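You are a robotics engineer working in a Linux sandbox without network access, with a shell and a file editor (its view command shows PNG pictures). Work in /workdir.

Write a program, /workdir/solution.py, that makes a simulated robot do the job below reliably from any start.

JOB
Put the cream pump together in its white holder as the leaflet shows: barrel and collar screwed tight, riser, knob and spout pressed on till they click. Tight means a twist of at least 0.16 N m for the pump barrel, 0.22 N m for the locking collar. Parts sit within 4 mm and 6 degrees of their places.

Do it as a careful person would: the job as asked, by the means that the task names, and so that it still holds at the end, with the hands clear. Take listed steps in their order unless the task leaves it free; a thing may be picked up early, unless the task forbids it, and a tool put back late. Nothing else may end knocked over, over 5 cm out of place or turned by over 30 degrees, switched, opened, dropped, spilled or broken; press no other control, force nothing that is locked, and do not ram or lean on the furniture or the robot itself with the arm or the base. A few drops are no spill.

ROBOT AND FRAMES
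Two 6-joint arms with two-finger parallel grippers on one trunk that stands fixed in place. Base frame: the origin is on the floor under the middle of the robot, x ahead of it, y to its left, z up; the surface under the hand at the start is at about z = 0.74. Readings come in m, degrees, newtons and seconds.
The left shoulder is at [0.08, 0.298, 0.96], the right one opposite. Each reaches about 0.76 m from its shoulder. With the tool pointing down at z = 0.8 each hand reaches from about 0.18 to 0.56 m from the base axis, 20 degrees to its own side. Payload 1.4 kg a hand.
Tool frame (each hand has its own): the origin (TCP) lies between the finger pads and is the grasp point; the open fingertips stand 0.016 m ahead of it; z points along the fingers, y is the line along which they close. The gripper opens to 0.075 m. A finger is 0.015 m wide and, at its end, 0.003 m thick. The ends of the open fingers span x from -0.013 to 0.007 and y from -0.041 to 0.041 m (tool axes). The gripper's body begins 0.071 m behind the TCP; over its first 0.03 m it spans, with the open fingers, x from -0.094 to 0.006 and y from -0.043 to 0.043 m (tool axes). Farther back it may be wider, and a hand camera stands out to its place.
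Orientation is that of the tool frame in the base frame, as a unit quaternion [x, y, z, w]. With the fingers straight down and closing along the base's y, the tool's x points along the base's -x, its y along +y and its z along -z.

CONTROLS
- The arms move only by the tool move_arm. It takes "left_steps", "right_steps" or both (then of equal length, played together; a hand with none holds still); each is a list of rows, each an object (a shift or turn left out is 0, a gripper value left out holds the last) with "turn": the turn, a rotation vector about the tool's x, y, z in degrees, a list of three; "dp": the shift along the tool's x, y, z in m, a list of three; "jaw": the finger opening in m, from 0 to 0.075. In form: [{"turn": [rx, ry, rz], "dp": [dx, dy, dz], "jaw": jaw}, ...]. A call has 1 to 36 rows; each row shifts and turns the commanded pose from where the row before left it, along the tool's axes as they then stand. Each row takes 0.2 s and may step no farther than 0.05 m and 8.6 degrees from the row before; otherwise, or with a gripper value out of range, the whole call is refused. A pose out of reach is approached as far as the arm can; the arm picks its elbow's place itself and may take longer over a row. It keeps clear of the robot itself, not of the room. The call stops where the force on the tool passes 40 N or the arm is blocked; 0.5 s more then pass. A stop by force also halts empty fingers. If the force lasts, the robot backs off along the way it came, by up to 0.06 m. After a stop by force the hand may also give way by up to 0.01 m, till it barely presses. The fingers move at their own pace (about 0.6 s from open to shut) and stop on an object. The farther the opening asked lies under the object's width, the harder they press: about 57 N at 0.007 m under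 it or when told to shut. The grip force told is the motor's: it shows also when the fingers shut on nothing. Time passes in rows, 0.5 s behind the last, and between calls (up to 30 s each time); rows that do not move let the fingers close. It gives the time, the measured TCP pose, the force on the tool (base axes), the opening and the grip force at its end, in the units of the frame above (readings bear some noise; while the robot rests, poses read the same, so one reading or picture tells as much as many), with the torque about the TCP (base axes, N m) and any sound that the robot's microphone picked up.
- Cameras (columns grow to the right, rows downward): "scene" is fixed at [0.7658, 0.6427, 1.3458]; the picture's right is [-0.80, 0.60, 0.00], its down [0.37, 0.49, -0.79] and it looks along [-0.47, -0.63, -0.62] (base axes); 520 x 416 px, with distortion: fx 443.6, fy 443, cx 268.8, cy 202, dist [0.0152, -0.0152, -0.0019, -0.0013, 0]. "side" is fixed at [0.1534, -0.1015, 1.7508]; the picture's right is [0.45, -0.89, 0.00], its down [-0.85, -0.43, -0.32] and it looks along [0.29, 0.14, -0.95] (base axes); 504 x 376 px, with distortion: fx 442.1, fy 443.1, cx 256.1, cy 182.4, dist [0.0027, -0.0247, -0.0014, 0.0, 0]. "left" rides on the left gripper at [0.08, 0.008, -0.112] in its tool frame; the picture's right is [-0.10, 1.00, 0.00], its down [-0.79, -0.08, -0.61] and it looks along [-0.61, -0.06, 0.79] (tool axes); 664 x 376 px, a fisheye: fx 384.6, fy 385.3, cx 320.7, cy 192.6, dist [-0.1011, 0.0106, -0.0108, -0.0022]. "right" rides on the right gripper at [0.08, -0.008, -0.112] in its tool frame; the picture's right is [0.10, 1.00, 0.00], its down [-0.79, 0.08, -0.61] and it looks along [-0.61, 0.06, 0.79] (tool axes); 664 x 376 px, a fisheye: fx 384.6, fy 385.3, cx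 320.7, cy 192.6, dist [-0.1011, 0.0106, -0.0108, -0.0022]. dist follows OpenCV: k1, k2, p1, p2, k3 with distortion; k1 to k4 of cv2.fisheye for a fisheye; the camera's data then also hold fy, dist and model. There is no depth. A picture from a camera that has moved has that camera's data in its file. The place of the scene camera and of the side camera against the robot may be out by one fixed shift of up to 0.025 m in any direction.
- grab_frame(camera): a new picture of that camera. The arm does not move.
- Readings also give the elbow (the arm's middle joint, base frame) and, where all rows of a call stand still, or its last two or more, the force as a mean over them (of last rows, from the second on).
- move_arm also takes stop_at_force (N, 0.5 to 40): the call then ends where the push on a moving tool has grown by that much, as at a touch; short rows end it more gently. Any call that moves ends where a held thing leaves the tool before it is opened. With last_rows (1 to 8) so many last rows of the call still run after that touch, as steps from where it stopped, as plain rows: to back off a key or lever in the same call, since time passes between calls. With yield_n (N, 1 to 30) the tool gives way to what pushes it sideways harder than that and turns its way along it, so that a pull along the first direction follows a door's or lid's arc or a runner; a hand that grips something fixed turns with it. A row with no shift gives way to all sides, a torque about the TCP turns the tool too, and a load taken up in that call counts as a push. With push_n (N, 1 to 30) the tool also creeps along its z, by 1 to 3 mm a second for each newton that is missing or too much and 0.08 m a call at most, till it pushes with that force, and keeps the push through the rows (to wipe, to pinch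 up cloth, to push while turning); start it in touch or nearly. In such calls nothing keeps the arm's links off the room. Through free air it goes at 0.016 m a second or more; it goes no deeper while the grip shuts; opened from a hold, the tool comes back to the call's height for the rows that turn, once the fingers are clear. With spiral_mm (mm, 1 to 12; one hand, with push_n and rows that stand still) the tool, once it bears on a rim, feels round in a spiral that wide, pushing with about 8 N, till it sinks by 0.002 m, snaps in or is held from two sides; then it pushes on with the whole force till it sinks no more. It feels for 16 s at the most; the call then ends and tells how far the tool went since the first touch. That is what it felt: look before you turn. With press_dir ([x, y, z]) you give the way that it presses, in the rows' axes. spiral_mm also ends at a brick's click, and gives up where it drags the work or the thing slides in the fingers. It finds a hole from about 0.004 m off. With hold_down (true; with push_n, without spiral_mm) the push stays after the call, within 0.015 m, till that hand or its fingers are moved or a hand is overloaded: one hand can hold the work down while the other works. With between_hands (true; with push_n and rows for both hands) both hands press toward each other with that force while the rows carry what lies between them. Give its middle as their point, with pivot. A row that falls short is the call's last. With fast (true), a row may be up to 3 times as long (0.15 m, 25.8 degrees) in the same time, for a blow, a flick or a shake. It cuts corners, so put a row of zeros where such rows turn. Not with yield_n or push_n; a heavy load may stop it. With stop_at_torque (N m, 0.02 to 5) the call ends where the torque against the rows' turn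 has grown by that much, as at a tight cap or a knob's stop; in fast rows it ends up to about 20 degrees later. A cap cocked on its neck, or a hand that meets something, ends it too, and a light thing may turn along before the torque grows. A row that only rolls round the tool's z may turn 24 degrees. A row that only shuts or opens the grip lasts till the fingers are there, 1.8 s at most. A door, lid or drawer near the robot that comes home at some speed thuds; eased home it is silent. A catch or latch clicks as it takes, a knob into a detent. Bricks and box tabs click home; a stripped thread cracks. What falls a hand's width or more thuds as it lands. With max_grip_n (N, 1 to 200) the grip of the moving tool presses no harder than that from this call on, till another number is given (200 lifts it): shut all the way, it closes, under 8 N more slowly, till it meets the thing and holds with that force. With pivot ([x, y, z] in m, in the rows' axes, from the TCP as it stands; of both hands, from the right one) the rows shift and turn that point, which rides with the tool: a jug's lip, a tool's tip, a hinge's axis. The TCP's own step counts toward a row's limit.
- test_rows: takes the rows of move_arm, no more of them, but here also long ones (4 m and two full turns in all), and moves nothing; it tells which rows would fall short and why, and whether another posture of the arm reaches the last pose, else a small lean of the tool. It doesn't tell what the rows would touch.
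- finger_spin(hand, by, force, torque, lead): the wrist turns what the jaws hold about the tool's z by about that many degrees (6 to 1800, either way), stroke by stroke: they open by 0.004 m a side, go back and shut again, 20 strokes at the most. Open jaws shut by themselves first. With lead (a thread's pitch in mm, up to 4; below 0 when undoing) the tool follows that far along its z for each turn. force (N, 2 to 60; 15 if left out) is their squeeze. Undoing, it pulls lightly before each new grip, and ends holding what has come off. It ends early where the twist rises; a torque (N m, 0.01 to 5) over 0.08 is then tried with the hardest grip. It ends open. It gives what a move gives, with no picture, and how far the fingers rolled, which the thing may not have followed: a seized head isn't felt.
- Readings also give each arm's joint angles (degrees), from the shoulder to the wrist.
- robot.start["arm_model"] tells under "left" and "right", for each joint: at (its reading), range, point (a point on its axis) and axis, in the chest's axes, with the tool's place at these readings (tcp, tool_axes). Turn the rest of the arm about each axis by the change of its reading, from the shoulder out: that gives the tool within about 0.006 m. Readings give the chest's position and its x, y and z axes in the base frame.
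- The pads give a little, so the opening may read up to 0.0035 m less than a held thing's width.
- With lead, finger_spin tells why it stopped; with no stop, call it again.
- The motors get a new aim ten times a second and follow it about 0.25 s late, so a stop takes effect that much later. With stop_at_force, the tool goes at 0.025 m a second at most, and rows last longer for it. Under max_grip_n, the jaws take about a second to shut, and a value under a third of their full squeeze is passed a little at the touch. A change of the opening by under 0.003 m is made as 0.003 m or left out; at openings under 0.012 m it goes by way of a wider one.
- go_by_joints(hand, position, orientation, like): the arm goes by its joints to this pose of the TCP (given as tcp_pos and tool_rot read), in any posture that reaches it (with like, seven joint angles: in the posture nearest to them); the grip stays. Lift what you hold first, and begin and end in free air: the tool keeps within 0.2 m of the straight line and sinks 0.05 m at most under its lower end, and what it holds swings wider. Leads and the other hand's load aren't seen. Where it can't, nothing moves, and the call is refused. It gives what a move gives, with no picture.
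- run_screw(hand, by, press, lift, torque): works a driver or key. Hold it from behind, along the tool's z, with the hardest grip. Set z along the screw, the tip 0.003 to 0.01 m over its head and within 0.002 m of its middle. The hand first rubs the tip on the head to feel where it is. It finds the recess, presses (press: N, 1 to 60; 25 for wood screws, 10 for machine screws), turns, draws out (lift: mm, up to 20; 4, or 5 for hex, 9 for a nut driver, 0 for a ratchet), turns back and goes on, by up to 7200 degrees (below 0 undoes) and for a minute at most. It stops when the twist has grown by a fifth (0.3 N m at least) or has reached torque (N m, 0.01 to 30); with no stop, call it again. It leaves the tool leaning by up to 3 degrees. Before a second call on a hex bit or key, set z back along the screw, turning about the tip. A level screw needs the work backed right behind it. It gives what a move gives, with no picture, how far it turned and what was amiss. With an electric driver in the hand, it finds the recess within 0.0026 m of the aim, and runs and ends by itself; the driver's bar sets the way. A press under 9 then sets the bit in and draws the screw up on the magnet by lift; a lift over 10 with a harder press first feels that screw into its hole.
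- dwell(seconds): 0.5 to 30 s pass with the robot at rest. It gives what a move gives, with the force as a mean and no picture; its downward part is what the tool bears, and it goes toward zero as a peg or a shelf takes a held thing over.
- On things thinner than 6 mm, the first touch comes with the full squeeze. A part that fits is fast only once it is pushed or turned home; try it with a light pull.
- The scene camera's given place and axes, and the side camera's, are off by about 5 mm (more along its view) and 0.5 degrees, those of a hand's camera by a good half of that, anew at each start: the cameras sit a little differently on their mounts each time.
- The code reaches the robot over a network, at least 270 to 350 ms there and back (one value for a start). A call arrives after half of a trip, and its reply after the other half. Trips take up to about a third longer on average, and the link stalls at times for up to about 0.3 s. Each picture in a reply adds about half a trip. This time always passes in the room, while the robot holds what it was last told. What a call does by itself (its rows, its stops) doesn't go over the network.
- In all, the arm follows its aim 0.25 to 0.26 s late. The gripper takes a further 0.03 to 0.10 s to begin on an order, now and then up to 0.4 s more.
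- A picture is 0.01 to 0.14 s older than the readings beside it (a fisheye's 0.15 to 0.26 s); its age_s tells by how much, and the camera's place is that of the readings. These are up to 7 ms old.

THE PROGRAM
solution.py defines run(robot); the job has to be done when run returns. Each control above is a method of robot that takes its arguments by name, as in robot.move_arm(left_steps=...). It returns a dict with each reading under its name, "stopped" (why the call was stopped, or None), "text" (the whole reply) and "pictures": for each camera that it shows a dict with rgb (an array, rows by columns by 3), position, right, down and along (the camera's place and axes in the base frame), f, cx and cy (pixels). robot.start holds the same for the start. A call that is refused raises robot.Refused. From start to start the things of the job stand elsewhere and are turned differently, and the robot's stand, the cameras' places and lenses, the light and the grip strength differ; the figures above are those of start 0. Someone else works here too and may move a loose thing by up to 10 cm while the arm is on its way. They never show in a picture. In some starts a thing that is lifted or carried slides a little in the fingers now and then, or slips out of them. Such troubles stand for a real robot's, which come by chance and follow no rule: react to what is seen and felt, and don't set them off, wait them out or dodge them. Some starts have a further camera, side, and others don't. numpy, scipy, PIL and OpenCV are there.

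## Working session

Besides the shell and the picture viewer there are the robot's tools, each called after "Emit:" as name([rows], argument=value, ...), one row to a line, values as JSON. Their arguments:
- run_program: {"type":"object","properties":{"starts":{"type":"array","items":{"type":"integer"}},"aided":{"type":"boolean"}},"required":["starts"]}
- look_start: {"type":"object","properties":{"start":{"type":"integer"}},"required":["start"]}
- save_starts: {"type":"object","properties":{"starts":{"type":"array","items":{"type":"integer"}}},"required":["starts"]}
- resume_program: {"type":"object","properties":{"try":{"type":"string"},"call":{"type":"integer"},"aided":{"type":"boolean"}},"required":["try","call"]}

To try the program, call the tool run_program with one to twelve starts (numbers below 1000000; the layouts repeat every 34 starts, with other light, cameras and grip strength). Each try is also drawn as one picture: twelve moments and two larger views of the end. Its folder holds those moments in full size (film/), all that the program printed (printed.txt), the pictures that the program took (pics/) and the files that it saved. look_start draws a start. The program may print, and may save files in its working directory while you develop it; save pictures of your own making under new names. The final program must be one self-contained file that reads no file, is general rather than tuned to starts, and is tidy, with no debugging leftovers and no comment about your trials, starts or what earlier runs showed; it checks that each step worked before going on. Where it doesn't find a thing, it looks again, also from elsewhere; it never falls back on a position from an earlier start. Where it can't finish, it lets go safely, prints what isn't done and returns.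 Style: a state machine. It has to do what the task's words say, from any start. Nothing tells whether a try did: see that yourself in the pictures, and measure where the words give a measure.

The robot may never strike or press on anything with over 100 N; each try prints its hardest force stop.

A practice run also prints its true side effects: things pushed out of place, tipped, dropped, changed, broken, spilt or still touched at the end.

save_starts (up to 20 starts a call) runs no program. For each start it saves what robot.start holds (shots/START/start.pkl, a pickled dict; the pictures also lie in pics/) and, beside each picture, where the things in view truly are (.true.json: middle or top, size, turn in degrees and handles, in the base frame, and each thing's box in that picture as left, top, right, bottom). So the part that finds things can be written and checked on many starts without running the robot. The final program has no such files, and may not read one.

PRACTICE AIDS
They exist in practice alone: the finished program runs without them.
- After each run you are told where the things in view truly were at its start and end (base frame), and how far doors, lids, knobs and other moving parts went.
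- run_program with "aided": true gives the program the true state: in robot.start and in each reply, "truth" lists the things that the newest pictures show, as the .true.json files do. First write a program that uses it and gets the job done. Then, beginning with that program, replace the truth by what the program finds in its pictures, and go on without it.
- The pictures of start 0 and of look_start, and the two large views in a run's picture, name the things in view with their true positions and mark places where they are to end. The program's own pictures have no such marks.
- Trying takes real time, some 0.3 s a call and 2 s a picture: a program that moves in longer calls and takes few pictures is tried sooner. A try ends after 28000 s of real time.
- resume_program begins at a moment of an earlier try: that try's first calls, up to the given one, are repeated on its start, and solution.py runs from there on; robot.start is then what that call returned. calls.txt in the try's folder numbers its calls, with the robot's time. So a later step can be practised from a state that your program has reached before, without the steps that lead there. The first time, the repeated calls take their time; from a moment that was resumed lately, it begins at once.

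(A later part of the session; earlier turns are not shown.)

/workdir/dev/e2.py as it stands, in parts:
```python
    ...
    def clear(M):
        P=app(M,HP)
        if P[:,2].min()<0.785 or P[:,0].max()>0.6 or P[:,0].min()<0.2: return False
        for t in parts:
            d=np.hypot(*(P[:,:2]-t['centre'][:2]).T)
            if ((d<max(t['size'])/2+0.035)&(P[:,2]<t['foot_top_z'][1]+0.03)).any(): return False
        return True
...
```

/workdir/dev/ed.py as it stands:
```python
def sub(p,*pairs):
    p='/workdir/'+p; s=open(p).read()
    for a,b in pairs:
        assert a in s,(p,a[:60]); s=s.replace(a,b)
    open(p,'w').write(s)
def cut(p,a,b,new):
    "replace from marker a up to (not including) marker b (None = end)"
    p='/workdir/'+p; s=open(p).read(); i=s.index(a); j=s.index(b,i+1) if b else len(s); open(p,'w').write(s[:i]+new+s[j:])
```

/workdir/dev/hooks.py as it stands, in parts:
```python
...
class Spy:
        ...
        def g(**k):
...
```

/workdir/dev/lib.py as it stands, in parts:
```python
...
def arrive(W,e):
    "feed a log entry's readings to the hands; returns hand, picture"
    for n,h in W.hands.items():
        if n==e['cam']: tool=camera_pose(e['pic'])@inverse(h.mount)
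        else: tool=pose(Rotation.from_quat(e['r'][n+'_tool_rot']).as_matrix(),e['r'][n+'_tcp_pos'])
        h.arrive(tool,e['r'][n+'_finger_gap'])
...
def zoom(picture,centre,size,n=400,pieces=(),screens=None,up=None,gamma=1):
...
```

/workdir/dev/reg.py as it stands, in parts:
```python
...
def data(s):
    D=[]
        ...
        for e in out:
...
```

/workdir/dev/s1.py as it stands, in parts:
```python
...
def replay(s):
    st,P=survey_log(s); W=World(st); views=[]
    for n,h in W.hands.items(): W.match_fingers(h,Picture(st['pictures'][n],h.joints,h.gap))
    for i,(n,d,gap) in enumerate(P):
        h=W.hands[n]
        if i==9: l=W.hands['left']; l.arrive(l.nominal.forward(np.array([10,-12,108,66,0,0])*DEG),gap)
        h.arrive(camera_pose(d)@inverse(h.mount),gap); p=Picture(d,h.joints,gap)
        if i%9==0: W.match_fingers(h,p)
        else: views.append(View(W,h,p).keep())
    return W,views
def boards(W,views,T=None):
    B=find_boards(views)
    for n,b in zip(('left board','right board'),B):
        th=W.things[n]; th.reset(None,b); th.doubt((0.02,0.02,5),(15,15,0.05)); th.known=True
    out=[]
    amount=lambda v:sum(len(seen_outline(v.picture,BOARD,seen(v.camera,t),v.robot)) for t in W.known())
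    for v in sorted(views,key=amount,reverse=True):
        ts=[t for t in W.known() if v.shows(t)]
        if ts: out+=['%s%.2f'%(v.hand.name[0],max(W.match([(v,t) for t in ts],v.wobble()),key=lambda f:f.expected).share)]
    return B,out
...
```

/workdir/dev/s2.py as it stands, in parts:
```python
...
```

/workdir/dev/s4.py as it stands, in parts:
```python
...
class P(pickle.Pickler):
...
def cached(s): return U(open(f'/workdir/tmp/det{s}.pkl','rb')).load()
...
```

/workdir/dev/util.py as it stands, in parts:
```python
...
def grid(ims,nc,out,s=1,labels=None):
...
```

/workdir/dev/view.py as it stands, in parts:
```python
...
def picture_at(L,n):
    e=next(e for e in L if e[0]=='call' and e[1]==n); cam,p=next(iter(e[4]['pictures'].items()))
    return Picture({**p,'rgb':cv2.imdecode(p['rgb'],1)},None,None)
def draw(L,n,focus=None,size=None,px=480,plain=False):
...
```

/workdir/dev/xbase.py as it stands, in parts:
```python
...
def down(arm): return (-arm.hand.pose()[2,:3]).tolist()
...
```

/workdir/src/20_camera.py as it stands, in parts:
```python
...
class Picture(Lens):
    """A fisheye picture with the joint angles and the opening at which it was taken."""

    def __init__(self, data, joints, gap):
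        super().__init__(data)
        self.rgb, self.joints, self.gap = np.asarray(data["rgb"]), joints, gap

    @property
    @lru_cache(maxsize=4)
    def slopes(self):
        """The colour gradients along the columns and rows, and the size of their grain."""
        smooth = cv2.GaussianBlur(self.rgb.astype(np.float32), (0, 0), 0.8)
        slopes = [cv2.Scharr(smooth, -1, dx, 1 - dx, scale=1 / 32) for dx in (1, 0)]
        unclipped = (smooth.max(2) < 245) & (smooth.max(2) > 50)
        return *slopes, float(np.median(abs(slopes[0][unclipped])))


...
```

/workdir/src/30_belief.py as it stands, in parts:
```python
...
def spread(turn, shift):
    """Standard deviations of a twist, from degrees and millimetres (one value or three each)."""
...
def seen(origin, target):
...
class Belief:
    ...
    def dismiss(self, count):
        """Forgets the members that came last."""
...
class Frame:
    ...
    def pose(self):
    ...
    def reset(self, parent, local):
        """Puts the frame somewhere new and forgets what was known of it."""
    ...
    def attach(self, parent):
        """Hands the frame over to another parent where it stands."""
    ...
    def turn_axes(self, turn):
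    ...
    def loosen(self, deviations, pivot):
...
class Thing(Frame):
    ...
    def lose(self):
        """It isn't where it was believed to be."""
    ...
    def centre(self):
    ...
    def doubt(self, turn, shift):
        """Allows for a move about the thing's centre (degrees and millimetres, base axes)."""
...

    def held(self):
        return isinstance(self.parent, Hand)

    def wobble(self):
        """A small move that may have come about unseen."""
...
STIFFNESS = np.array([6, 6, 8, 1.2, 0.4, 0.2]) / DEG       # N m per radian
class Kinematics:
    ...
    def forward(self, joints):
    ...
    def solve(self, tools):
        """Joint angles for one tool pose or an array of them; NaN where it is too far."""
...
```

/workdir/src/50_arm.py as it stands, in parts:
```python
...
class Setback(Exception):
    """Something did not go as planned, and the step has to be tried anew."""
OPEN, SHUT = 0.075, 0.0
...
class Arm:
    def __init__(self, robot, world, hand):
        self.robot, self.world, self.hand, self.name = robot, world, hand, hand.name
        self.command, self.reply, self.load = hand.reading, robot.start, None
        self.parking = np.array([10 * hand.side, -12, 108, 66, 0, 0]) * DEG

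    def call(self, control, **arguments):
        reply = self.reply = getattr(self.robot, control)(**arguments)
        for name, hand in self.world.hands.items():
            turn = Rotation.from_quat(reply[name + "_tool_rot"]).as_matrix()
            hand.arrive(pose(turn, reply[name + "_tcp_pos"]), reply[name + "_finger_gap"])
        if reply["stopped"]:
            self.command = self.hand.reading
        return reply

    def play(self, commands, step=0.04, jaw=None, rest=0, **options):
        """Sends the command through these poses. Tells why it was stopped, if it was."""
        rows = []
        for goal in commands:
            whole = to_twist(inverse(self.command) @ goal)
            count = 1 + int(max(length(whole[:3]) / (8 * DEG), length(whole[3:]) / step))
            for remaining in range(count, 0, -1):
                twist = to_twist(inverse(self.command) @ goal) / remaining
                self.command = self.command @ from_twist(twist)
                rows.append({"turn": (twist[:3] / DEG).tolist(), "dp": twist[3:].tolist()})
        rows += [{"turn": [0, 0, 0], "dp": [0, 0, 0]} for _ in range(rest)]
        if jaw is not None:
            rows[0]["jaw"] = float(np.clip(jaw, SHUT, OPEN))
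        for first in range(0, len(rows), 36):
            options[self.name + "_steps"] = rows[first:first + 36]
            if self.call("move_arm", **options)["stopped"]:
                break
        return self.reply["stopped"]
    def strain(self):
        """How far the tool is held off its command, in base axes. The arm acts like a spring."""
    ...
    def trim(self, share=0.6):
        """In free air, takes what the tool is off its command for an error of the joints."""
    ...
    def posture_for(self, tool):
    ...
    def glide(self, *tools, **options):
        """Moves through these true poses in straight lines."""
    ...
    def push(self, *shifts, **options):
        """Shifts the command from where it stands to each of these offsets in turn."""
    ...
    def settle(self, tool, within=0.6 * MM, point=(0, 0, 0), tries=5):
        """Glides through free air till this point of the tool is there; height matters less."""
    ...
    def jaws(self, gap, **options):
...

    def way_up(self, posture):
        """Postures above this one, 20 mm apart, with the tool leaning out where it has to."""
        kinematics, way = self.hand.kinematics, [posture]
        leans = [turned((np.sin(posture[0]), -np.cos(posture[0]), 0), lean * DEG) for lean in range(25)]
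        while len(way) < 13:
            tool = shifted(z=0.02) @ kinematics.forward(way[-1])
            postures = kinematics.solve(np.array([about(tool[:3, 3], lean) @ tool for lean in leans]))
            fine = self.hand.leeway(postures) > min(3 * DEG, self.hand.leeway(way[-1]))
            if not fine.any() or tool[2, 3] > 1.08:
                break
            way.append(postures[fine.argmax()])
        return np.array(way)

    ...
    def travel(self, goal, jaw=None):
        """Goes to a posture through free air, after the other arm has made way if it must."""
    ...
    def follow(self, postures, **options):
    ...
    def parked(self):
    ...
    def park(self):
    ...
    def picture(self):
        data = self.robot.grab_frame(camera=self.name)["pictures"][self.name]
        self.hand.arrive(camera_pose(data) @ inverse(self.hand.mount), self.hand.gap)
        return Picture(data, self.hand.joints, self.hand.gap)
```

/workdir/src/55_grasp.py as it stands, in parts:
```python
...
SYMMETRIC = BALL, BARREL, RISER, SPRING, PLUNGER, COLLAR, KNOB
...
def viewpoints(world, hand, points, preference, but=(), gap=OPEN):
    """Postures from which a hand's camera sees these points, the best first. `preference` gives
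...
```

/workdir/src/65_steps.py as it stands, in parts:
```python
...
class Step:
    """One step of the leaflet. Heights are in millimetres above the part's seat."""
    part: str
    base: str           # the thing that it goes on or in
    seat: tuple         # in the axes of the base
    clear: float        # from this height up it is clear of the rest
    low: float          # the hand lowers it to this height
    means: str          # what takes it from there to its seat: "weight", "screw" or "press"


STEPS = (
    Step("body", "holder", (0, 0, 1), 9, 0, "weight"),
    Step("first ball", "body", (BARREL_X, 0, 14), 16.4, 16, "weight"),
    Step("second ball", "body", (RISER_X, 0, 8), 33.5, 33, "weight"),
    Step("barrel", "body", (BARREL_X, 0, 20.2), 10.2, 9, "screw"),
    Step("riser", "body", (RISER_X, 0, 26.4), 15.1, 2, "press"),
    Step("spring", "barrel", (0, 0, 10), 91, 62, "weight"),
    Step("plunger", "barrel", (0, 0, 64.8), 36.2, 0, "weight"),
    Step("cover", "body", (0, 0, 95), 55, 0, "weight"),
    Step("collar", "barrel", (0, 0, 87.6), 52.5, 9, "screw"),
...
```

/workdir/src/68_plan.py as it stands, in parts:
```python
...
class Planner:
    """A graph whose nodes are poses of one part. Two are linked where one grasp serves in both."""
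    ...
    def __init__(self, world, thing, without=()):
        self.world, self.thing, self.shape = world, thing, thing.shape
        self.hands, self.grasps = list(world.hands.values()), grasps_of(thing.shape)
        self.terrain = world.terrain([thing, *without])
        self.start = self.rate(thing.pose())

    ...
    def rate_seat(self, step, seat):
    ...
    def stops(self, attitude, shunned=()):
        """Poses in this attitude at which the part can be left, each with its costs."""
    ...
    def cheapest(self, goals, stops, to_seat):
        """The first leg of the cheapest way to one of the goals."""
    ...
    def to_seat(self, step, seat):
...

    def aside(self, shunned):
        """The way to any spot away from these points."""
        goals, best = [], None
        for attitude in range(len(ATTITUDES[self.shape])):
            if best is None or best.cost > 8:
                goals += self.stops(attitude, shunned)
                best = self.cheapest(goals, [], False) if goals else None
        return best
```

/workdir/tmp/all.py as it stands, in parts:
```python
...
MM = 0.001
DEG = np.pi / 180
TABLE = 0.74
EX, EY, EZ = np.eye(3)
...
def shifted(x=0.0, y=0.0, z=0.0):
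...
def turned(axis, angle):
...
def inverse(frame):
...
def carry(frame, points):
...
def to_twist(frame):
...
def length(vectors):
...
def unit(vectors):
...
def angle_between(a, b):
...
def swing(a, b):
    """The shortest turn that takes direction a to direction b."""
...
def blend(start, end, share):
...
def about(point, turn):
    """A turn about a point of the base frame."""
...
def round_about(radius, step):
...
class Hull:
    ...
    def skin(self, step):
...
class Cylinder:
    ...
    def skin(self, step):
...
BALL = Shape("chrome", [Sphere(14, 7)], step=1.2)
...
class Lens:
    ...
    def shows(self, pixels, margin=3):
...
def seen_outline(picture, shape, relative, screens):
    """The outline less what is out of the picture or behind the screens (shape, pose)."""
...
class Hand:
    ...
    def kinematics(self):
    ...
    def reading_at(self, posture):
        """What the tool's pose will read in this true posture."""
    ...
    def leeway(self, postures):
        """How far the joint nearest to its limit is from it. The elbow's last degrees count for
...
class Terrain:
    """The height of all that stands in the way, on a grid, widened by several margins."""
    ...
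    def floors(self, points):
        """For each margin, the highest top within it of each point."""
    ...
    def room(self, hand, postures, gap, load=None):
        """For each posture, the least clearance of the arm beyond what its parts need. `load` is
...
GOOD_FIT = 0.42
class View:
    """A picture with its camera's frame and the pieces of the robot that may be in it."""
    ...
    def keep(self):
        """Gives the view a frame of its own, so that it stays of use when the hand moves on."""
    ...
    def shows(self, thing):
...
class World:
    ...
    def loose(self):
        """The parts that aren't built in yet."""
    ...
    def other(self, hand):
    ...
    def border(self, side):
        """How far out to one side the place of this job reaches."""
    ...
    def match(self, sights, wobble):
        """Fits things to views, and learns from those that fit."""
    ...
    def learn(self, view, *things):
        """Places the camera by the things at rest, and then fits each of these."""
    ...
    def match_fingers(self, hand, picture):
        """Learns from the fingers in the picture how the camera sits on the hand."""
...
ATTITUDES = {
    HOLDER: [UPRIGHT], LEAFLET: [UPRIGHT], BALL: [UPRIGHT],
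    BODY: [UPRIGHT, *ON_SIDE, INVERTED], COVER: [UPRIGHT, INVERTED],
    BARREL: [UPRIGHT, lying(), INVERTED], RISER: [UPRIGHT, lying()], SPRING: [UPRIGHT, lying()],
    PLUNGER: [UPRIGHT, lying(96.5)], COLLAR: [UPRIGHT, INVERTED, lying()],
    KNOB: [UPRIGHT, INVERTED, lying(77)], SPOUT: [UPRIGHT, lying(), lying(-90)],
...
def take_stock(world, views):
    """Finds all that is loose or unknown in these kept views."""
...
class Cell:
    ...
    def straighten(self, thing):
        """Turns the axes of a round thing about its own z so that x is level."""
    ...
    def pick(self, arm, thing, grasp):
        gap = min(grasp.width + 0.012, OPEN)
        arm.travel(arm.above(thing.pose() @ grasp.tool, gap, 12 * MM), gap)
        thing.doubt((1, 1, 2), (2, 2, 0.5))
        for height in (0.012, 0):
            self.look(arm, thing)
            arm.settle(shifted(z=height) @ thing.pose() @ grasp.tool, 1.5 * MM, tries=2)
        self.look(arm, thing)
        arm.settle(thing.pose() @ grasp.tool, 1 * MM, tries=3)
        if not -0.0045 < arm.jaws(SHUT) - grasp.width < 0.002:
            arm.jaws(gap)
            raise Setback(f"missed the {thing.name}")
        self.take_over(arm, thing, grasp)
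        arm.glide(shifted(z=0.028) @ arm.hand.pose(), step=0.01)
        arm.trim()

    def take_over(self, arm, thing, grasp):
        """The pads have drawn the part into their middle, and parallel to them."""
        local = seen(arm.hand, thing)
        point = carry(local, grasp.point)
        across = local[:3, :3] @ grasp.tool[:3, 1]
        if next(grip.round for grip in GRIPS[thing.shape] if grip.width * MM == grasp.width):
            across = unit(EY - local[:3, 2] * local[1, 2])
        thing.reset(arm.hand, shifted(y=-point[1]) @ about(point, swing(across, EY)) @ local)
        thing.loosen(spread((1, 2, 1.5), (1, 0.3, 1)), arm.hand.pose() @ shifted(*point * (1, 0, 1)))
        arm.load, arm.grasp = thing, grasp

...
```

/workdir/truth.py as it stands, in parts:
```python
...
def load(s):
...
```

```bash
cd /workdir && cp src/70_cell.py tmp/70_old.py && cp src/72_join.py tmp/72_old.py && cat > src/70_cell.py <<'E'


# ---------------------------------------------------------------------------------------------
# Skills: looking, picking up and putting down.
# ---------------------------------------------------------------------------------------------

# Postures of the left arm from which its camera sees its half of the table.
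SURVEY = np.array([[-40, 5, 110, 80, -10, -45], [-20, 40, 65, 65, 20, -90], [-5, 5, 120, 45, 40, -100],
                   [25, 35, 80, 60, 35, -95], [5, 35, 65, 80, -20, 95], [-30, 35, 80, 65, -40, 95],
                   [-10, -15, 135, 50, -40, 90], [-40, -25, 150, 25, -35, 95]]) * DEG
NARROW = 0.014      # an opening at which the fingers hide little


class Handler:
    def __init__(self, robot):
        self.world = World(robot.start)
        self.things = self.world.things
        self.arms = {name: Arm(robot, self.world, hand) for name, hand in self.world.hands.items()}
        for name, arm in self.arms.items():
            arm.partner = self.arms[self.world.other(arm.hand).name]
            self.world.match_fingers(arm.hand, Picture(robot.start["pictures"][name], arm.hand.gap))
        self.chance = np.random.default_rng(0)

    def calibrate(self):
        for arm in self.arms.values():
            arm.jaws(NARROW)
            self.world.match_fingers(arm.hand, arm.picture())

    def survey(self, variety):
        """Looks over the whole table. `variety` moves the viewpoints off their usual places."""
        views = []
        try:
            for arm in self.arms.values():
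                arm.park()
            for arm in self.arms.values():
                side = arm.hand.side
                for posture in SURVEY * (side, 1, 1, 1, side, side):
                    posture = posture + variety * self.chance.uniform(-1, 1, 6) * (10, 0, 0, 4, 8, 15) * DEG
                    route = arm.route(posture, max(arm.hand.gap, NARROW))
                    if route:
                        arm.follow(route, jaw=NARROW)
                        views.append(View(self.world, arm.hand, arm.picture()).keep())
                arm.park()
            if views:
                take_stock(self.world, views)
        finally:
            self.world.belief.dismiss(len(views))

    def look(self, arm, *things):
        return self.world.learn(View(self.world, arm.hand, arm.picture()), *things)

    def sees(self, arm, thing):
        """Looks for a thing where it is believed to be, and then farther round."""
        view = View(self.world, arm.hand, arm.picture())
        fit, = self.world.learn(view, thing)
        if fit.share < GOOD_FIT:
            fit, = self.world.match([(view, thing)], 12 * thing.wobble())
        return fit.share > GOOD_FIT

    def watch(self, arm, points, but, other_eye, slope=0.45, skip=0):
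        """Brings an arm's camera to look down at these points, across another eye's line of sight."""
        theirs = unit((points.mean(0) - other_eye) * (1, 1, 0))

        def preference(views):
            return 1.5 * ((views @ theirs) / length(views[:, :2])) ** 2 + 4 * (views[:, 2] + slope) ** 2

        postures = viewpoints(self.world, arm.hand, points, preference, but)
        for posture in (postures[skip:] + postures[:skip])[:6]:
            route = arm.route(posture, OPEN)
            if route:
                arm.follow(route, jaw=OPEN)
                return True
        return False

    def seek(self, arm, thing):
        """Looks for a thing from where the hand is, and failing that from elsewhere."""
        if self.sees(arm, thing):
            return True
        points = carry(thing.pose(), thing.shape.skin[::1 + len(thing.shape.skin) // 30])
        return self.watch(arm, points, [thing], arm.hand.camera.pose()[:3, 3], 0.7) and self.sees(arm, thing)

    def grip(self, arm, thing, grasp):
        def tool(height=0.0):
            return shifted(z=height) @ thing.pose() @ grasp.tool

        def come_above():
            arm.travel(arm.above(tool(), grasp.opening, 12 * MM), grasp.opening)
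            return arm.hand.posture()

        above = come_above()
        thing.doubt((1, 1, 2), (2, 2, 0.5))
        if not self.seek(arm, thing):
            thing.lose()
            raise Setback(f"the {thing.name} is not where it was")
        if abs(arm.hand.posture() - above).max() > 10 * DEG:
            come_above()
        if self.world.terrain().room(arm.hand, arm.posture_for(tool())[None], grasp.opening) < -2.5 * MM:
            raise Setback(f"no room to grip the {thing.name}")
        for height in (0.012, 0):
            arm.settle(tool(height), 1.5 * MM, tries=2)
            self.look(arm, thing)
        arm.settle(tool(), 1 * MM, tries=3)
        if not -0.0045 < arm.jaws(SHUT) - grasp.width < 0.002:
            arm.jaws(grasp.opening)
            thing.lose()
            raise Setback(f"missed the {thing.name}")
        self.take_over(arm, thing, grasp)

    @staticmethod
    def take_over(arm, thing, grasp):
        """The pads have drawn the part into their middle, and parallel to them."""
        local = seen(arm.hand, thing)
        point = carry(local, grasp.point)
        across = unit(EY - local[:3, 2] * local[1, 2]) if grasp.round else local[:3, :3] @ grasp.tool[:3, 1]
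        thing.reset(arm.hand, shifted(y=-point[1]) @ about(point, swing(across, EY)) @ local)
        thing.loosen(spread((1, 2, 1.5), (1, 0.3, 1)), arm.hand.pose() @ shifted(*point * (1, 0, 1)))
        arm.load, arm.grasp, arm.origin = thing, grasp, arm.hand.pose()

    def pick(self, arm, thing, grasp):
        self.grip(arm, thing, grasp)
        arm.glide(shifted(z=0.028) @ arm.hand.pose(), step=0.01)
        arm.trim()
        self.check_hold(arm)

    def check_hold(self, arm):
        """A held thing may slide between the pads."""
        arm.load.loosen(spread((0.3, 2, 0.3), (2, 0.1, 2)), arm.hand.pose())
        return self.sees(arm, arm.load)

    def bring(self, arm, place):
        """Carries the held thing to this pose in free air."""
        arm.travel(arm.posture_for(arm.tool_for(place)))
        self.check_hold(arm)

    def set_down(self, arm, place):
        self.bring(arm, shifted(z=0.025) @ place)
        arm.settle(arm.tool_for(shifted(z=0.008) @ place), 1.5 * MM, tries=3)
        self.touch_down(arm)

    def put_back(self, arm):
        arm.travel(arm.posture_for(shifted(z=0.025) @ arm.origin))
        self.touch_down(arm)

    def touch_down(self, arm):
        thing = arm.load
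        for _ in range(18):
            if arm.push(-2.5 * MM * EZ) or arm.strain()[2] > 3.5 * MM:
                break
        arm.release(None)
        thing.doubt(2, 1.5)
        self.sees(arm, thing)
E
cat > src/72_join.py <<'E'


# ---------------------------------------------------------------------------------------------
# Skills: fitting a part into the pump.
# ---------------------------------------------------------------------------------------------

PITCH = 3 * MM
TIGHT = 0.55    # N m as read, which includes up to 0.2 N m of the joints' friction
SPIRAL_ANGLES = np.sqrt(np.arange(48) * 4 * np.pi)
SPIRAL = np.c_[np.cos(SPIRAL_ANGLES), np.sin(SPIRAL_ANGLES), 0 * SPIRAL_ANGLES] * SPIRAL_ANGLES[:, None] * 0.19 * MM
SUNFLOWER = np.array([(np.cos(2.4 * count), np.sin(2.4 * count)) for count in range(40)]) * np.arange(40)[:, None] ** 0.5 * 0.45 * MM


def swung(tool, point, angle):
    return about(point, turned(EZ, angle)) @ tool


class Fitter(Handler):
    def seat_of(self, step):
        """Where the part of a step belongs. A round part may stay turned as it is."""
        thing, seat = self.things[step.part], self.things[step.base].pose() @ step.local
        if thing.parent and thing.shape in SYMMETRIC:
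            turn = seat[:3, :3].T @ thing.pose()[:3, :3]
            seat = seat @ turned(EZ, np.arctan2(turn[1, 0] - turn[0, 1], turn[0, 0] + turn[1, 1]))
        return seat

    def height(self, step):
        return self.things[step.part].pose()[2, 3] - self.seat_of(step)[2, 3]

    def offer(self, arm, step, attempt):
        """Holds the part just over its opening, by what both hands' cameras see."""
        thing, base, eyes = arm.load, self.things[step.base], [arm]
        ring = round_about(0.02, 0.016) * 0.02
        points = carry(self.seat_of(step), np.vstack([ring + EZ * (step.clear + z) * MM for z in (-25, 25)]))
        if thing.shape is not BALL and self.watch(arm.partner, points, [base, thing],
                                                  arm.hand.camera.pose()[:3, 3], skip=8 * attempt):
            eyes.append(arm.partner)
        height = (step.clear + 4) * MM
        for _ in range(4):
            before = seen(base, thing)[:2, 3]
            for eye in eyes:
                self.look(eye, base, thing)
            changed = length(seen(base, thing)[:2, 3] - before)
            far = self.height(step) > height + 6 * MM
            arm.settle(arm.tool_for(self.seat_of(step) @ shifted(z=height)), point=thing.local[:3, 3])
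            if changed < 0.7 * MM and not far:
                break

    def withdraw(self, arm, step):
        arm.ease()
        arm.push(EZ * ((step.clear + 15) * MM - self.height(step)), step=8 * MM)
        arm.trim()
        self.check_hold(arm)

    def lower(self, arm, step):
        """Lowers the part, and feels for the opening wherever it is caught on a rim."""
        searches = 0
        for _ in range(40):
            left = self.height(step) - step.low * MM
            depth = min(6 * MM, max(left, 0) + 3 * MM)
            if arm.push(EZ * (arm.strain()[2] - depth), step=3 * MM):
                break
            if self.height(step) < (step.low + 3) * MM:
                if depth < 6 * MM or arm.strain()[2] > 3 * MM:
                    return True
            elif arm.strain()[2] > 3.5 * MM:
                searches += 1
                if searches > 4 or not (self.feel if step.base == "holder" else self.peck)(arm, step):
                    break
        return False

    def feel(self, arm, step):
        """Slides the part over the rim in a spiral, pressing lightly, till it sinks."""
        rim = self.height(step)
        offset = (self.seat_of(step) - arm.load.pose())[:3, 3] * (1, 1, 0)
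        middle = shifted(*(arm.strain() + offset - 3.2 * MM * EZ)) @ arm.command
        for piece in np.array_split(SPIRAL, 8):
            if arm.play([shifted(*shift) @ middle for shift in piece]):
                return False
            if self.height(step) < rim - 1.8 * MM:
                arm.push(arm.strain() * (1, 1, 0))
                return True
        return False

    def peck(self, arm, step):
        """Sets the part down on the rim here and there till it sinks. Sliding would rock the pump."""
        rim = self.height(step)
        for spot in SUNFLOWER:
            over = arm.hand.reading_at(arm.posture_for(arm.tool_for(self.seat_of(step) @ shifted(*spot, rim))))
            if arm.play([shifted(z=rise * MM) @ over for rise in (2.5, 2.5, 0, -2, -3.5)]):
                return False
            if self.height(step) < rim - 1.8 * MM:
                return True
        return False

    def free_arc(self, arm, tool, axis):
        """How far the open hand can turn about an upright through this point, clockwise and back."""
        angles = np.arange(-150, 151, 5) * DEG
        postures = arm.hand.kinematics.solve(np.array([swung(tool, axis, angle) for angle in angles]))
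        free = arm.hand.leeway(postures) > 3 * DEG
        terrain = self.world.terrain([arm.load], arm.partner.hand)
        free[free] = terrain.room(arm.hand, postures[free], arm.grasp.opening - 2 * MM) > -1 * MM
        return [sign * 5 * DEG * np.argmin(np.r_[free[30 + sign::sign], False]) for sign in (-1, 1)]

    def screw(self, arm, step):
        """Turns the part clockwise about its axis, stroke by stroke, till it is tight."""
        arm.partner.park()
        thing, hand, seat = arm.load, arm.hand, self.seat_of(step)
        tool, axis, top = arm.tool_for(seat), seat[:3, 3], min(self.height(step), step.low * MM)
        end, start = self.free_arc(arm, shifted(z=top / 2) @ tool, axis)
        if start - end < 40 * DEG:
            raise Setback(f"no room to turn the {step.part}")
        angle, turned_by, torque, careful = 0, 0, 0, 0

        def path(first, last, press=0):
            height = max(top - turned_by / (2 * np.pi) * PITCH, 0) - press
            angles = np.linspace(first, last, 2 + int(abs(last - first) / (7 * DEG)))[1:]
            return [shifted(z=height) @ swung(tool, axis, angle) for angle in angles]

        while torque < TIGHT:
            careful = 4 if torque > 0.23 else careful - 1
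            piece = 2.5 * DEG if careful > 0 else 16 * DEG
            if angle - piece < end:
                arm.glide(*path(angle, angle))
                arm.jaws(arm.grasp.opening - 2 * MM)
                thing.attach(self.things[step.base])
                arm.glide(*path(angle, start))
                arm.trim()
                arm.settle(*path(start, start), 1 * MM, tries=2)
                arm.jaws(SHUT)
                thing.reset(hand, inverse(hand.pose()) @ thing.pose())
                angle = start
            if arm.glide(*path(angle, angle - piece, 5 * MM)) or turned_by > 4.5 * 2 * np.pi:
                raise Setback(f"the {step.part} does not get tight")
            angle, turned_by, torque = angle - piece, turned_by + piece, arm.torque_about(axis)

    def press(self, arm, step):
        """Pushes the part down harder and harder till it clicks. The wrist gives way under the
        load and would tip the pump over, so the command is moved against that."""
        hand = arm.hand
        for _ in range(30):
            if arm.clicked or arm.force()[2] > 34 or self.height(step) < -12 * MM:
                break
            place = arm.load.pose()
            upright = self.seat_of(step) @ shifted(z=self.height(step))
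            back = blend(place, upright, 0.7) @ inverse(place) @ hand.pose()
            rates = hand.kinematics.rates(hand.posture())
            give = rates[3:].T @ (hand.pose()[2, :3] * -1.5) / STIFFNESS
            give += np.linalg.solve(rates, to_twist(inverse(hand.pose()) @ back))
            if arm.play([hand.nominal.forward(hand.nominal.solve(arm.command) + give)]):
                break
        if not arm.clicked:
            raise Setback(f"the {step.part} does not click")

    def misfit(self, step):
        """How far the part is off its seat: sideways, in height, and in angle."""
        twist = to_twist(inverse(self.seat_of(step)) @ self.things[step.part].pose())
        return length(twist[3:5]), abs(twist[5]), length(twist[:3])

    def seated(self, step):
        sideways, height, angle = self.misfit(step)
        return sideways < 3.5 * MM and height < step.play[0] * MM and angle < step.play[1] * DEG

    def measure(self, arm, step):
        """Looks where the part that was let go has come to rest. Tells whether it is seen."""
        thing, base = self.things[step.part], self.things[step.base]
        if step.hidden:
            thing.reset(base, step.local)
            return True
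        thing.doubt(step.play[1] / 3, (1, 1, 2.5))
        found = not arm.partner.parked() and self.sees(arm.partner, thing)
        arm.partner.park()
        return self.sees(arm, thing) or found or self.seek(arm, thing)
E
cat > src/80_job.py <<'E'


# ---------------------------------------------------------------------------------------------
# The state machine. Each state is a method that returns the next one.
# ---------------------------------------------------------------------------------------------

class Job:
    PATIENCE = 8        # setbacks in one step
    LEGS = 12           # times that a part is set down on the way, in one step

    def __init__(self, robot):
        self.fitter, self.troubles = Fitter(robot), (Setback, robot.Refused)
        self.world, self.things = self.fitter.world, self.fitter.things
        self.steps = list(STEPS)
        self.surveys = self.setbacks = self.legs = 0
        self.arm = self.thing = self.carry = None
        self.engaged = self.fastened = False

    @property
    def step(self):
        return self.steps[0]

    def run(self):
        state = self.start
        while state:
            try:
                state = state()
            except self.troubles as trouble:
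                print(f"Setback: {trouble}.")
                self.setbacks += 1
                state = self.recover if self.setbacks <= self.PATIENCE else self.finish

    def start(self):
        self.fitter.calibrate()
        return self.survey

    def survey(self):
        """Finds all things, and looks once more from elsewhere if one is missing."""
        for _ in range(2):
            self.fitter.survey(variety=min(self.surveys, 1))
            self.surveys += 1
            if all(thing.known for thing in self.things.values()):
                break
        return self.plan

    def plan(self):
        """Chooses what to pick up next and where to bring it."""
        holder, part = self.things["holder"], self.things[self.step.part]
        for thing in (holder, part, self.things["left board"]):
            if not thing.known:
                raise Setback(f"the {thing.name} is not to be seen")
        self.thing, self.carry = choose_carry(self.world, self.step, self.fitter.seat_of(self.step))
        self.arm = self.fitter.arms[self.carry.hand.name]
        self.legs += not self.carry.to_seat
        return self.fetch if self.legs <= self.LEGS else self.finish

    def fetch(self):
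        self.fitter.pick(self.arm, self.thing, self.carry.grasp)
        return self.insert if self.carry.to_seat else self.shift

    def shift(self):
        """Sets a part down elsewhere, to get it out of the way or to take it anew."""
        self.fitter.set_down(self.arm, self.carry.goal)
        return self.plan

    def insert(self):
        self.fitter.bring(self.arm, self.carry.goal @ shifted(z=(self.step.clear + 18) * MM))
        for attempt in range(3):
            self.fitter.offer(self.arm, self.step, attempt)
            self.arm.clicked = False
            if self.fitter.lower(self.arm, self.step) or self.arm.clicked:
                return self.fasten
            self.fitter.withdraw(self.arm, self.step)
        raise Setback(f"the {self.step.part} does not go in")

    def fasten(self):
        self.engaged = True
        if self.step.means == "screw":
            self.fitter.screw(self.arm, self.step)
        elif self.step.means == "press":
            self.fitter.press(self.arm, self.step)
        self.fastened = True
        return self.check

    def check(self):
        """Lets go, and looks whether the part sits where it belongs."""
        step, thing, fastened = self.step, self.thing, self.fastened
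        if self.arm.load:
            self.arm.release(self.things[step.base])
        self.engaged = self.fastened = False
        if not self.fitter.measure(self.arm, step):
            thing.lose()
            raise Setback(f"the {step.part} is not seen in the pump")
        if fastened and self.fitter.seated(step):
            return self.advance
        sideways, height, angle = self.fitter.misfit(step)
        if step.means != "weight" and sideways < 3.5 * MM and height < (step.low + 3) * MM and angle < 8 * DEG:
            return self.regrip
        thing.attach(None)
        raise Setback(f"the {step.part} is not on its seat")

    def regrip(self):
        """Takes a part that is in but not fast where it stands."""
        self.legs += 1
        hand, grasp = Planner(self.world, self.thing).in_place(self.step)
        self.arm, self.engaged = self.fitter.arms[hand.name], True
        self.fitter.grip(self.arm, self.thing, grasp)
        self.arm.clicked = False
        return self.fasten if self.legs <= self.LEGS else self.finish

    def advance(self):
        print(f"The {self.steps.pop(0).part} is in place.")
        self.setbacks = self.legs = 0
        return self.plan if self.steps else self.finish

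    def recover(self):
        if self.engaged and self.thing.known:
            return self.check
        self.engaged = self.fastened = False
        self.free_hands()
        return self.survey

    def free_hands(self):
        for arm in self.fitter.arms.values():
            if arm.load and self.engaged:
                arm.release(self.things[self.step.base])
            elif arm.load:
                self.fitter.put_back(arm)
            arm.back_off()

    def finish(self):
        """Leaves the hands empty and clear, and tells how far the job has got."""
        for _ in range(3):
            try:
                self.free_hands()
                for arm in self.fitter.arms.values():
                    arm.park()
                break
            except self.troubles as trouble:
                print(f"Setback: {trouble}.")
        print("Not done: " + ", ".join(step.part for step in self.steps) if self.steps else "The pump is together.")


def run(robot):
    Job(robot).run()
E
cd dev && python - <<'E'
from ed import *
sub('src/20_camera.py',('''    """A fisheye picture with the joint angles and the opening at which it was taken."""

    def __init__(self, data, joints, gap):
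        super().__init__(data)
        self.rgb, self.joints, self.gap = np.asarray(data["rgb"]), joints, gap
''','''    """A fisheye picture with the opening of the fingers in it."""

    def __init__(self, data, gap):
        super().__init__(data)
        self.rgb, self.gap = np.asarray(data["rgb"]), gap
'''))
sub('src/50_arm.py',
('Picture(data, self.hand.joints, self.hand.gap)','Picture(data, self.hand.gap)'),
('''        self.command, self.reply, self.load = hand.reading, robot.start, None
''','''        self.command, self.reply, self.clicked = hand.reading, robot.start, False
        self.partner = self.load = self.grasp = self.origin = None
'''),
('''            self.command = self.hand.reading
        return reply
''','''            self.command = self.hand.reading
        self.clicked |= "snap" in str(reply.get("heard"))
        if self.load and self.hand.gap < 5 * MM:
            thing, self.load = self.load, None
            thing.lose()
            raise Setback(f"the {thing.name} slipped out of the fingers")
        return reply

    def force(self):
        return np.array(self.reply[self.name + "_force"])

    def torque_about(self, point):
        """The torque with which the tool turns clockwise about an upright through this point."""
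        lever = self.hand.pose()[:3, 3] - point
        return (self.reply[self.name + "_wrist_torque"] + np.cross(lever, self.force()))[2]

    def tool_for(self, place):
        """The tool pose that brings the held thing to this pose."""
        return place @ inverse(self.load.local)
'''),
('''    def way_up(self, posture):''','''    def ease(self):
        """Stops pressing."""
        if length(self.strain()) > 2 * MM:
            self.play([self.hand.reading], step=5 * MM)

    def release(self, support):
        """Leaves the held thing on another or on the table, and lifts the hand clear."""
        self.ease()
        self.load.attach(support)
        self.load = None
        self.jaws(self.hand.gap + 0.011)
        self.follow(self.way_up(self.hand.posture())[1:3])

    def back_off(self):
        """Lifts the empty hand out from among things."""
        self.ease()
        way = self.way_up(self.hand.posture())
        if len(way) > 1 and self.world.terrain().room(self.hand, way[:1], self.hand.gap) < 5 * MM:
            self.follow(way[1:3])

    def way_up(self, posture):'''))
sub('src/65_steps.py',('''"weight", "screw" or "press"
''','''"weight", "screw" or "press"
    play: tuple = (3, 5)    # how far it may be off in height and in degrees, till more is built on it
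    hidden: bool = False

    @property
    def local(self):
        return shifted(*np.multiply(self.seat, MM))
'''),
('16.4, 16, "weight")','16.4, 16, "weight", hidden=True)'),('33.5, 33, "weight")','33.5, 33, "weight", hidden=True)'),('91, 62, "weight")','91, 62, "weight", hidden=True)'),
('36.2, 0, "weight")','36.2, 0, "weight", (6, 10))'),('55, 0, "weight")','55, 0, "weight", (9, 16))'))
sub('src/30_belief.py',('''    def held(self):''','''    def straighten(self):
        """Turns the axes of a round thing about its own z so that x is level."""
        place = self.pose()
        if self.shape is BALL:
            self.turn_axes(about(BALL.centre, pose(place[:3, :3].T)))
        elif self.shape in SYMMETRIC:
            self.turn_axes(turned(EZ, np.arctan2(-place[2, 0], place[2, 1])))

    def held(self):'''))
sub('src/68_plan.py',('''        self.world, self.thing, self.shape = world, thing, thing.shape
''','''        thing.straighten()
        self.world, self.thing, self.shape = world, thing, thing.shape
'''))
cut('src/68_plan.py','    def aside(self, shunned):',None,'''    def aside(self, shunned):
        """The way to any spot away from these points."""
        goals = []
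        for attitude in range(len(ATTITUDES[self.shape])):
            goals += self.stops(attitude, shunned)
            if goals and (best := self.cheapest(goals, [], False)).cost < 12:
                return best
        raise Setback(f"no way to move the {self.thing.name} aside")

    def in_place(self, step):
        """The hand and the grasp for fastening the part where it stands."""
        costs = self.rate_seat(step, self.thing.pose()).reshape(2, -1)
        if not np.isfinite(costs).any():
            raise Setback(f"no way to grip the {step.part} in the pump")
        hand, grasp = np.unravel_index(costs.argmin(), costs.shape)
        return self.hands[hand], self.grasps[grasp]


def choose_carry(world, step, seat):
    """The thing to pick up next for this step, and its way: the part, or what is in its way."""
    holder, part = world.things["holder"], world.things[step.part]
    others = [thing for thing in world.loose() if thing.known and thing is not part]
    shunned = [holder.centre(), part.centre()]
    for thing in others:
        if (abs(carry(seen(holder, thing), thing.shape.skin)[:, :2]) < (0.064, 0.035)).all(1).any():
            return thing, Planner(world, thing).aside(shunned)
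    way = Planner(world, part).to_seat(step, seat)
    if way.cost > 16:
        for thing in sorted(others, key=lambda thing: length(shunned - thing.centre()).min())[:4]:
            if Planner(world, part, [thing]).to_seat(step, seat).cost < way.cost - 4:
                return thing, Planner(world, thing).aside(shunned)
    if way.cost == np.inf:
        raise Setback(f"no way to bring the {step.part}")
    return part, way
''')
E
sed -i 's/Picture(\([^()]*\(([^()]*)\)\?[^()]*\),h\.joints,/Picture(\1,/g; s/,None,None)/,None)/' s1.py lib.py view.py; grep -n "Picture(" s1.py lib.py view.py
cat > p1.py <<'E'
"offline plan of all steps on cached worlds"
from s4 import *
def tilt(t): return angle_between(t[:3,2],-EZ)/DEG
def plan_all(W):
    T=W.things; out=[]
    for h in W.hands.values(): h.arrive(h.nominal.forward(np.array([10*h.side,-12,108,66,0,0])*DEG),0.075)
    for step in STEPS:
        o=step.part[:4]
        for leg in range(6):
            try: th,c=choose_carry(W,step,T[step.base].pose()@step.local)
            except Setback as e: P=Planner(W,T[step.part]); o+=' NONE(%s %d,%d)'%(e,np.isfinite(P.start).sum(),np.isfinite(P.rate_seat(step,T[step.base].pose()@step.local)).sum()); break
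            o+=' %s%s%.1f:%.0f>%.0f'%('' if th.name==step.part else '['+th.name+']',c.hand.name[0],c.cost,tilt(th.pose()@c.grasp.tool),tilt(c.goal@c.grasp.tool))
            if c.to_seat: break
            th.reset(None,c.goal)
        T[step.part].reset(T[step.base],step.local); out.append(o)
    return ' | '.join(out)
if __name__=='__main__':
  for s in map(int,sys.argv[1].split(',')):
    W,views=cached(s); W.belief.dismiss(len(views)); t0=time.time(); r=plan_all(W); print(s,'%.0fs'%(time.time()-t0),r)
E
(python p1.py 1,3,5,7,8,10 > ../tmp/d1.txt 2>&1 &) ; sleep 3; python p1.py 11,14,18,21,24,31 > ../tmp/d2.txt 2>&1; sleep 25; cat ../tmp/d1.txt ../tmp/d2.txt
```

```text
s1.py:4:    for n,h in W.hands.items(): W.match_fingers(h,Picture(st['pictures'][n],h.gap))
s1.py:8:        h.arrive(camera_pose(d)@inverse(h.mount),gap); p=Picture(d,gap)
lib.py:15:    h=W.hands[e['cam']]; return h,Picture(e['pic'],h.gap)
view.py:7:    return Picture({**p,'rgb':cv2.imdecode(p['rgb'],1)},None)
1 5s body l2.1:4>10 | firs l1.7:0>0 | seco l2.5:10>10 | barr l4.8:20>70 | rise r1.4:31>30 | spri l1.4:30>30 | plun l2.0:40>40 | cove r4.2:42>40 | coll l3.6:30>30 | knob r1.8:39>40 | spou r1.5:30>30
3 18s body [second ball]l1.2:0>0 l7.1:50>50 l1.7:10>11 | firs l1.4:0>1 | seco l1.8:0>1 | barr l5.8:42>49 | rise r1.6:30>29 | spri l1.6:30>30 | plun l1.4:20>20 | cove r6.6:0>0 l3.0:30>31 | coll l3.2:20>20 | knob r3.1:50>49 | spou r1.7:28>30
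5 8s body l2.8:24>30 | firs NONE(no way to move the second ball aside 0,444) | seco r2.1:0>1 | barr l4.0:30>60 | rise r1.0:10>11 | spri r1.0:10>11 | plun l1.8:20>21 | cove r2.2:0>1 | coll r5.4:20>20 r2.2:10>10 | knob r1.3:9>10 | spou r1.1:8>11
7 4s body r3.0:30>29 | firs r2.5:10>11 | seco r3.6:30>30 | barr r4.8:20>70 | rise r1.2:21>20 | spri l3.6:10>79 | plun l2.3:40>40 | cove r2.5:9>11 | coll r4.0:30>30 | knob r1.3:30>30 | spou r1.3:19>20
8 14s body [second ball]r1.3:10>10 l2.7:40>40 | firs l4.0:30>30 | seco r1.1:0>0 | barr l6.5:15>20 l3.7:30>60 | rise r1.0:10>10 | spri r1.0:20>20 | plun NONE(no way to bring the plunger 0,638) | cove r3.1:14>10 | coll r2.7:14>20 | knob r1.1:20>20 | spou r1.1:19>20
10 5s body r1.3:8>0 | firs l2.9:30>30 | seco l1.4:0>0 | barr l3.7:30>60 | rise r1.0:10>10 | spri l1.2:20>20 | plun l1.3:10>10 | cove r2.8:30>30 | coll r3.7:30>30 | knob r2.8:30>40 | spou r1.1:19>20
11 28s body [first ball]r1.1:0>0 l2.8:30>29 | firs r1.3:0>1 | seco l2.6:10>9 | barr r7.7:30>30 r3.7:30>61 | rise r1.0:10>11 | spri l1.7:20>21 | plun NONE(no way to bring the plunger 0,626) | cove [spout]r0.7:1>0 r6.7:14>20 r1.9:10>10 | coll r2.7:10>11 | knob r1.7:30>31 | spou r1.0:10>11
14 5s body r1.2:10>11 | firs l2.3:20>20 | seco r3.1:30>31 | barr l4.9:33>60 | rise r1.1:10>11 | spri r1.3:30>31 | plun l1.8:30>30 | cove r3.3:10>10 | coll r2.9:20>21 | knob r1.7:30>30 | spou r1.2:18>21
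18 16s body l1.9:2>10 | firs l1.5:0>0 | seco l1.9:10>10 | barr l5.7:40>50 | rise r1.1:20>20 | spri l5.8:10>10 l2.9:30>60 | plun l1.2:20>20 | cove r2.4:20>20 | coll r3.9:30>30 | knob r1.5:30>30 | spou r1.2:19>20
21 9s body l2.8:40>39 | firs r2.2:20>19 | seco r2.5:20>19 | barr l5.9:39>50 r1.9:10>10 | rise r0.9:10>10 | spri l3.0:30>59 | plun r1.2:20>20 | cove r2.4:2>1 | coll r2.2:0>1 | knob r1.6:30>29 | spou r1.0:8>10
24 26s body [plunger]l2.8:27>23 l2.0:14>20 | firs l1.3:0>1 | seco l1.5:0>1 | barr l6.9:18>10 l3.6:30>60 | rise r0.9:10>11 | spri l2.8:40>51 | plun l8.9:34>34 l4.0:27>70 | cove NONE(no way to bring the cover 0,129) | coll l3.7:10>10 | knob r1.0:20>21 | spou r1.1:9>11
31 8s body [second ball]r1.1:0>0 l2.2:11>11 | firs r1.2:0>1 | seco r1.2:0>1 | barr l4.3:20>70 | rise r0.9:10>11 | spri r1.2:20>21 | plun r1.2:20>21 | cove l7.4:13>10 l2.2:20>20 | coll r3.2:12>11 | knob r1.0:18>21 | spou r1.0:8>11
```

```bash
cd /workdir/dev && cat > p2.py <<'E'
from s4 import *
def topview(W,centre,size=0.3,extra=()):
    ter=W.terrain(); g=np.moveaxis(np.mgrid[size/2:-size/2:-0.0007,size/2:-size/2:-0.0007],0,-1)+centre[:2]
    h=ter.floors(g)[...,0]; return cv2.applyColorMap(np.uint8(np.clip(np.sqrt(np.maximum(h-TABLE,0)/0.12),0,1)*255),cv2.COLORMAP_TURBO)[...,::-1].copy()
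ims=[]
for a in sys.argv[1:]:
    s,n=a.split(':'); W,views=cached(int(s)); th=W.things[n]; th.straighten(); P=Planner(W,th); ter=Terrain([(th.shape,th.pose())],P.terrain)
    print(s,n,th.centre(),th.pose()[:3,2],'lowest',carry(th.pose(),th.shape.skin)[:,2].min(),'borders',W.border(1),W.border(-1))
    for h in W.hands.values():
        tools=th.pose()@np.array([g.tool for g in P.grasps]); q=h.kinematics.solve(tools); ok=(h.leeway(q)>3*DEG)&(abs(tools[:,2,1])<0.4)&(tools[:,2,2]<0)
        if ok.any(): room=ter.room(h,q[ok],P.grasps[0].opening); print('  ',h.name,ok.sum(),'room',np.sort(room)[-3:]*1e3)
    ims.append(topview(W,th.centre()))
    v=min((v for v in views if v.shows(th)),key=lambda v:-len(seen_outline(v.picture,th.shape,seen(v.camera,th),v.robot)))
    ims.append(zoom(v.picture,carry(seen(v.camera,th),th.shape.centre),0.25,429,[(th.shape,seen(v.camera,th))],up=v.camera.pose()[2,:3]))
grid(ims,4,'/workdir/tmp/a.png',1)
E
python p2.py 8:plunger 11:plunger 24:cover 24:plunger
```

```text
8 plunger [0.219 0.289 0.75 ] [-0.983  0.146 -0.113] lowest 0.7397943771905269 borders 0.46155750669501494 0.595865593190378
   left 213 room [-4.713 -4.713 -3.27 ]
11 plunger [ 0.286 -0.063  0.75 ] [-0.934  0.34  -0.11 ] lowest 0.7398081383358859 borders 0.4341670871199016 0.6306575464196069
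   left 174 room [1.047 1.155 2.055]
   right 419 room [1.047 1.155 2.055]
24 cover [ 0.296 -0.421  0.746] [0.001 0.004 1.   ] lowest 0.739499264478975 borders 0.5224725246642228 0.49149303298583347
   right 83 room [-15.764  -4.979  -3.149]
24 plunger [0.414 0.083 0.753] [ 0.266 -0.962 -0.054] lowest 0.741718548056667 borders 0.5224725246642228 0.49149303298583347
   left 174 room [0.216 0.7   0.753]
   right 233 room [-0.491 -0.224  1.185]
```

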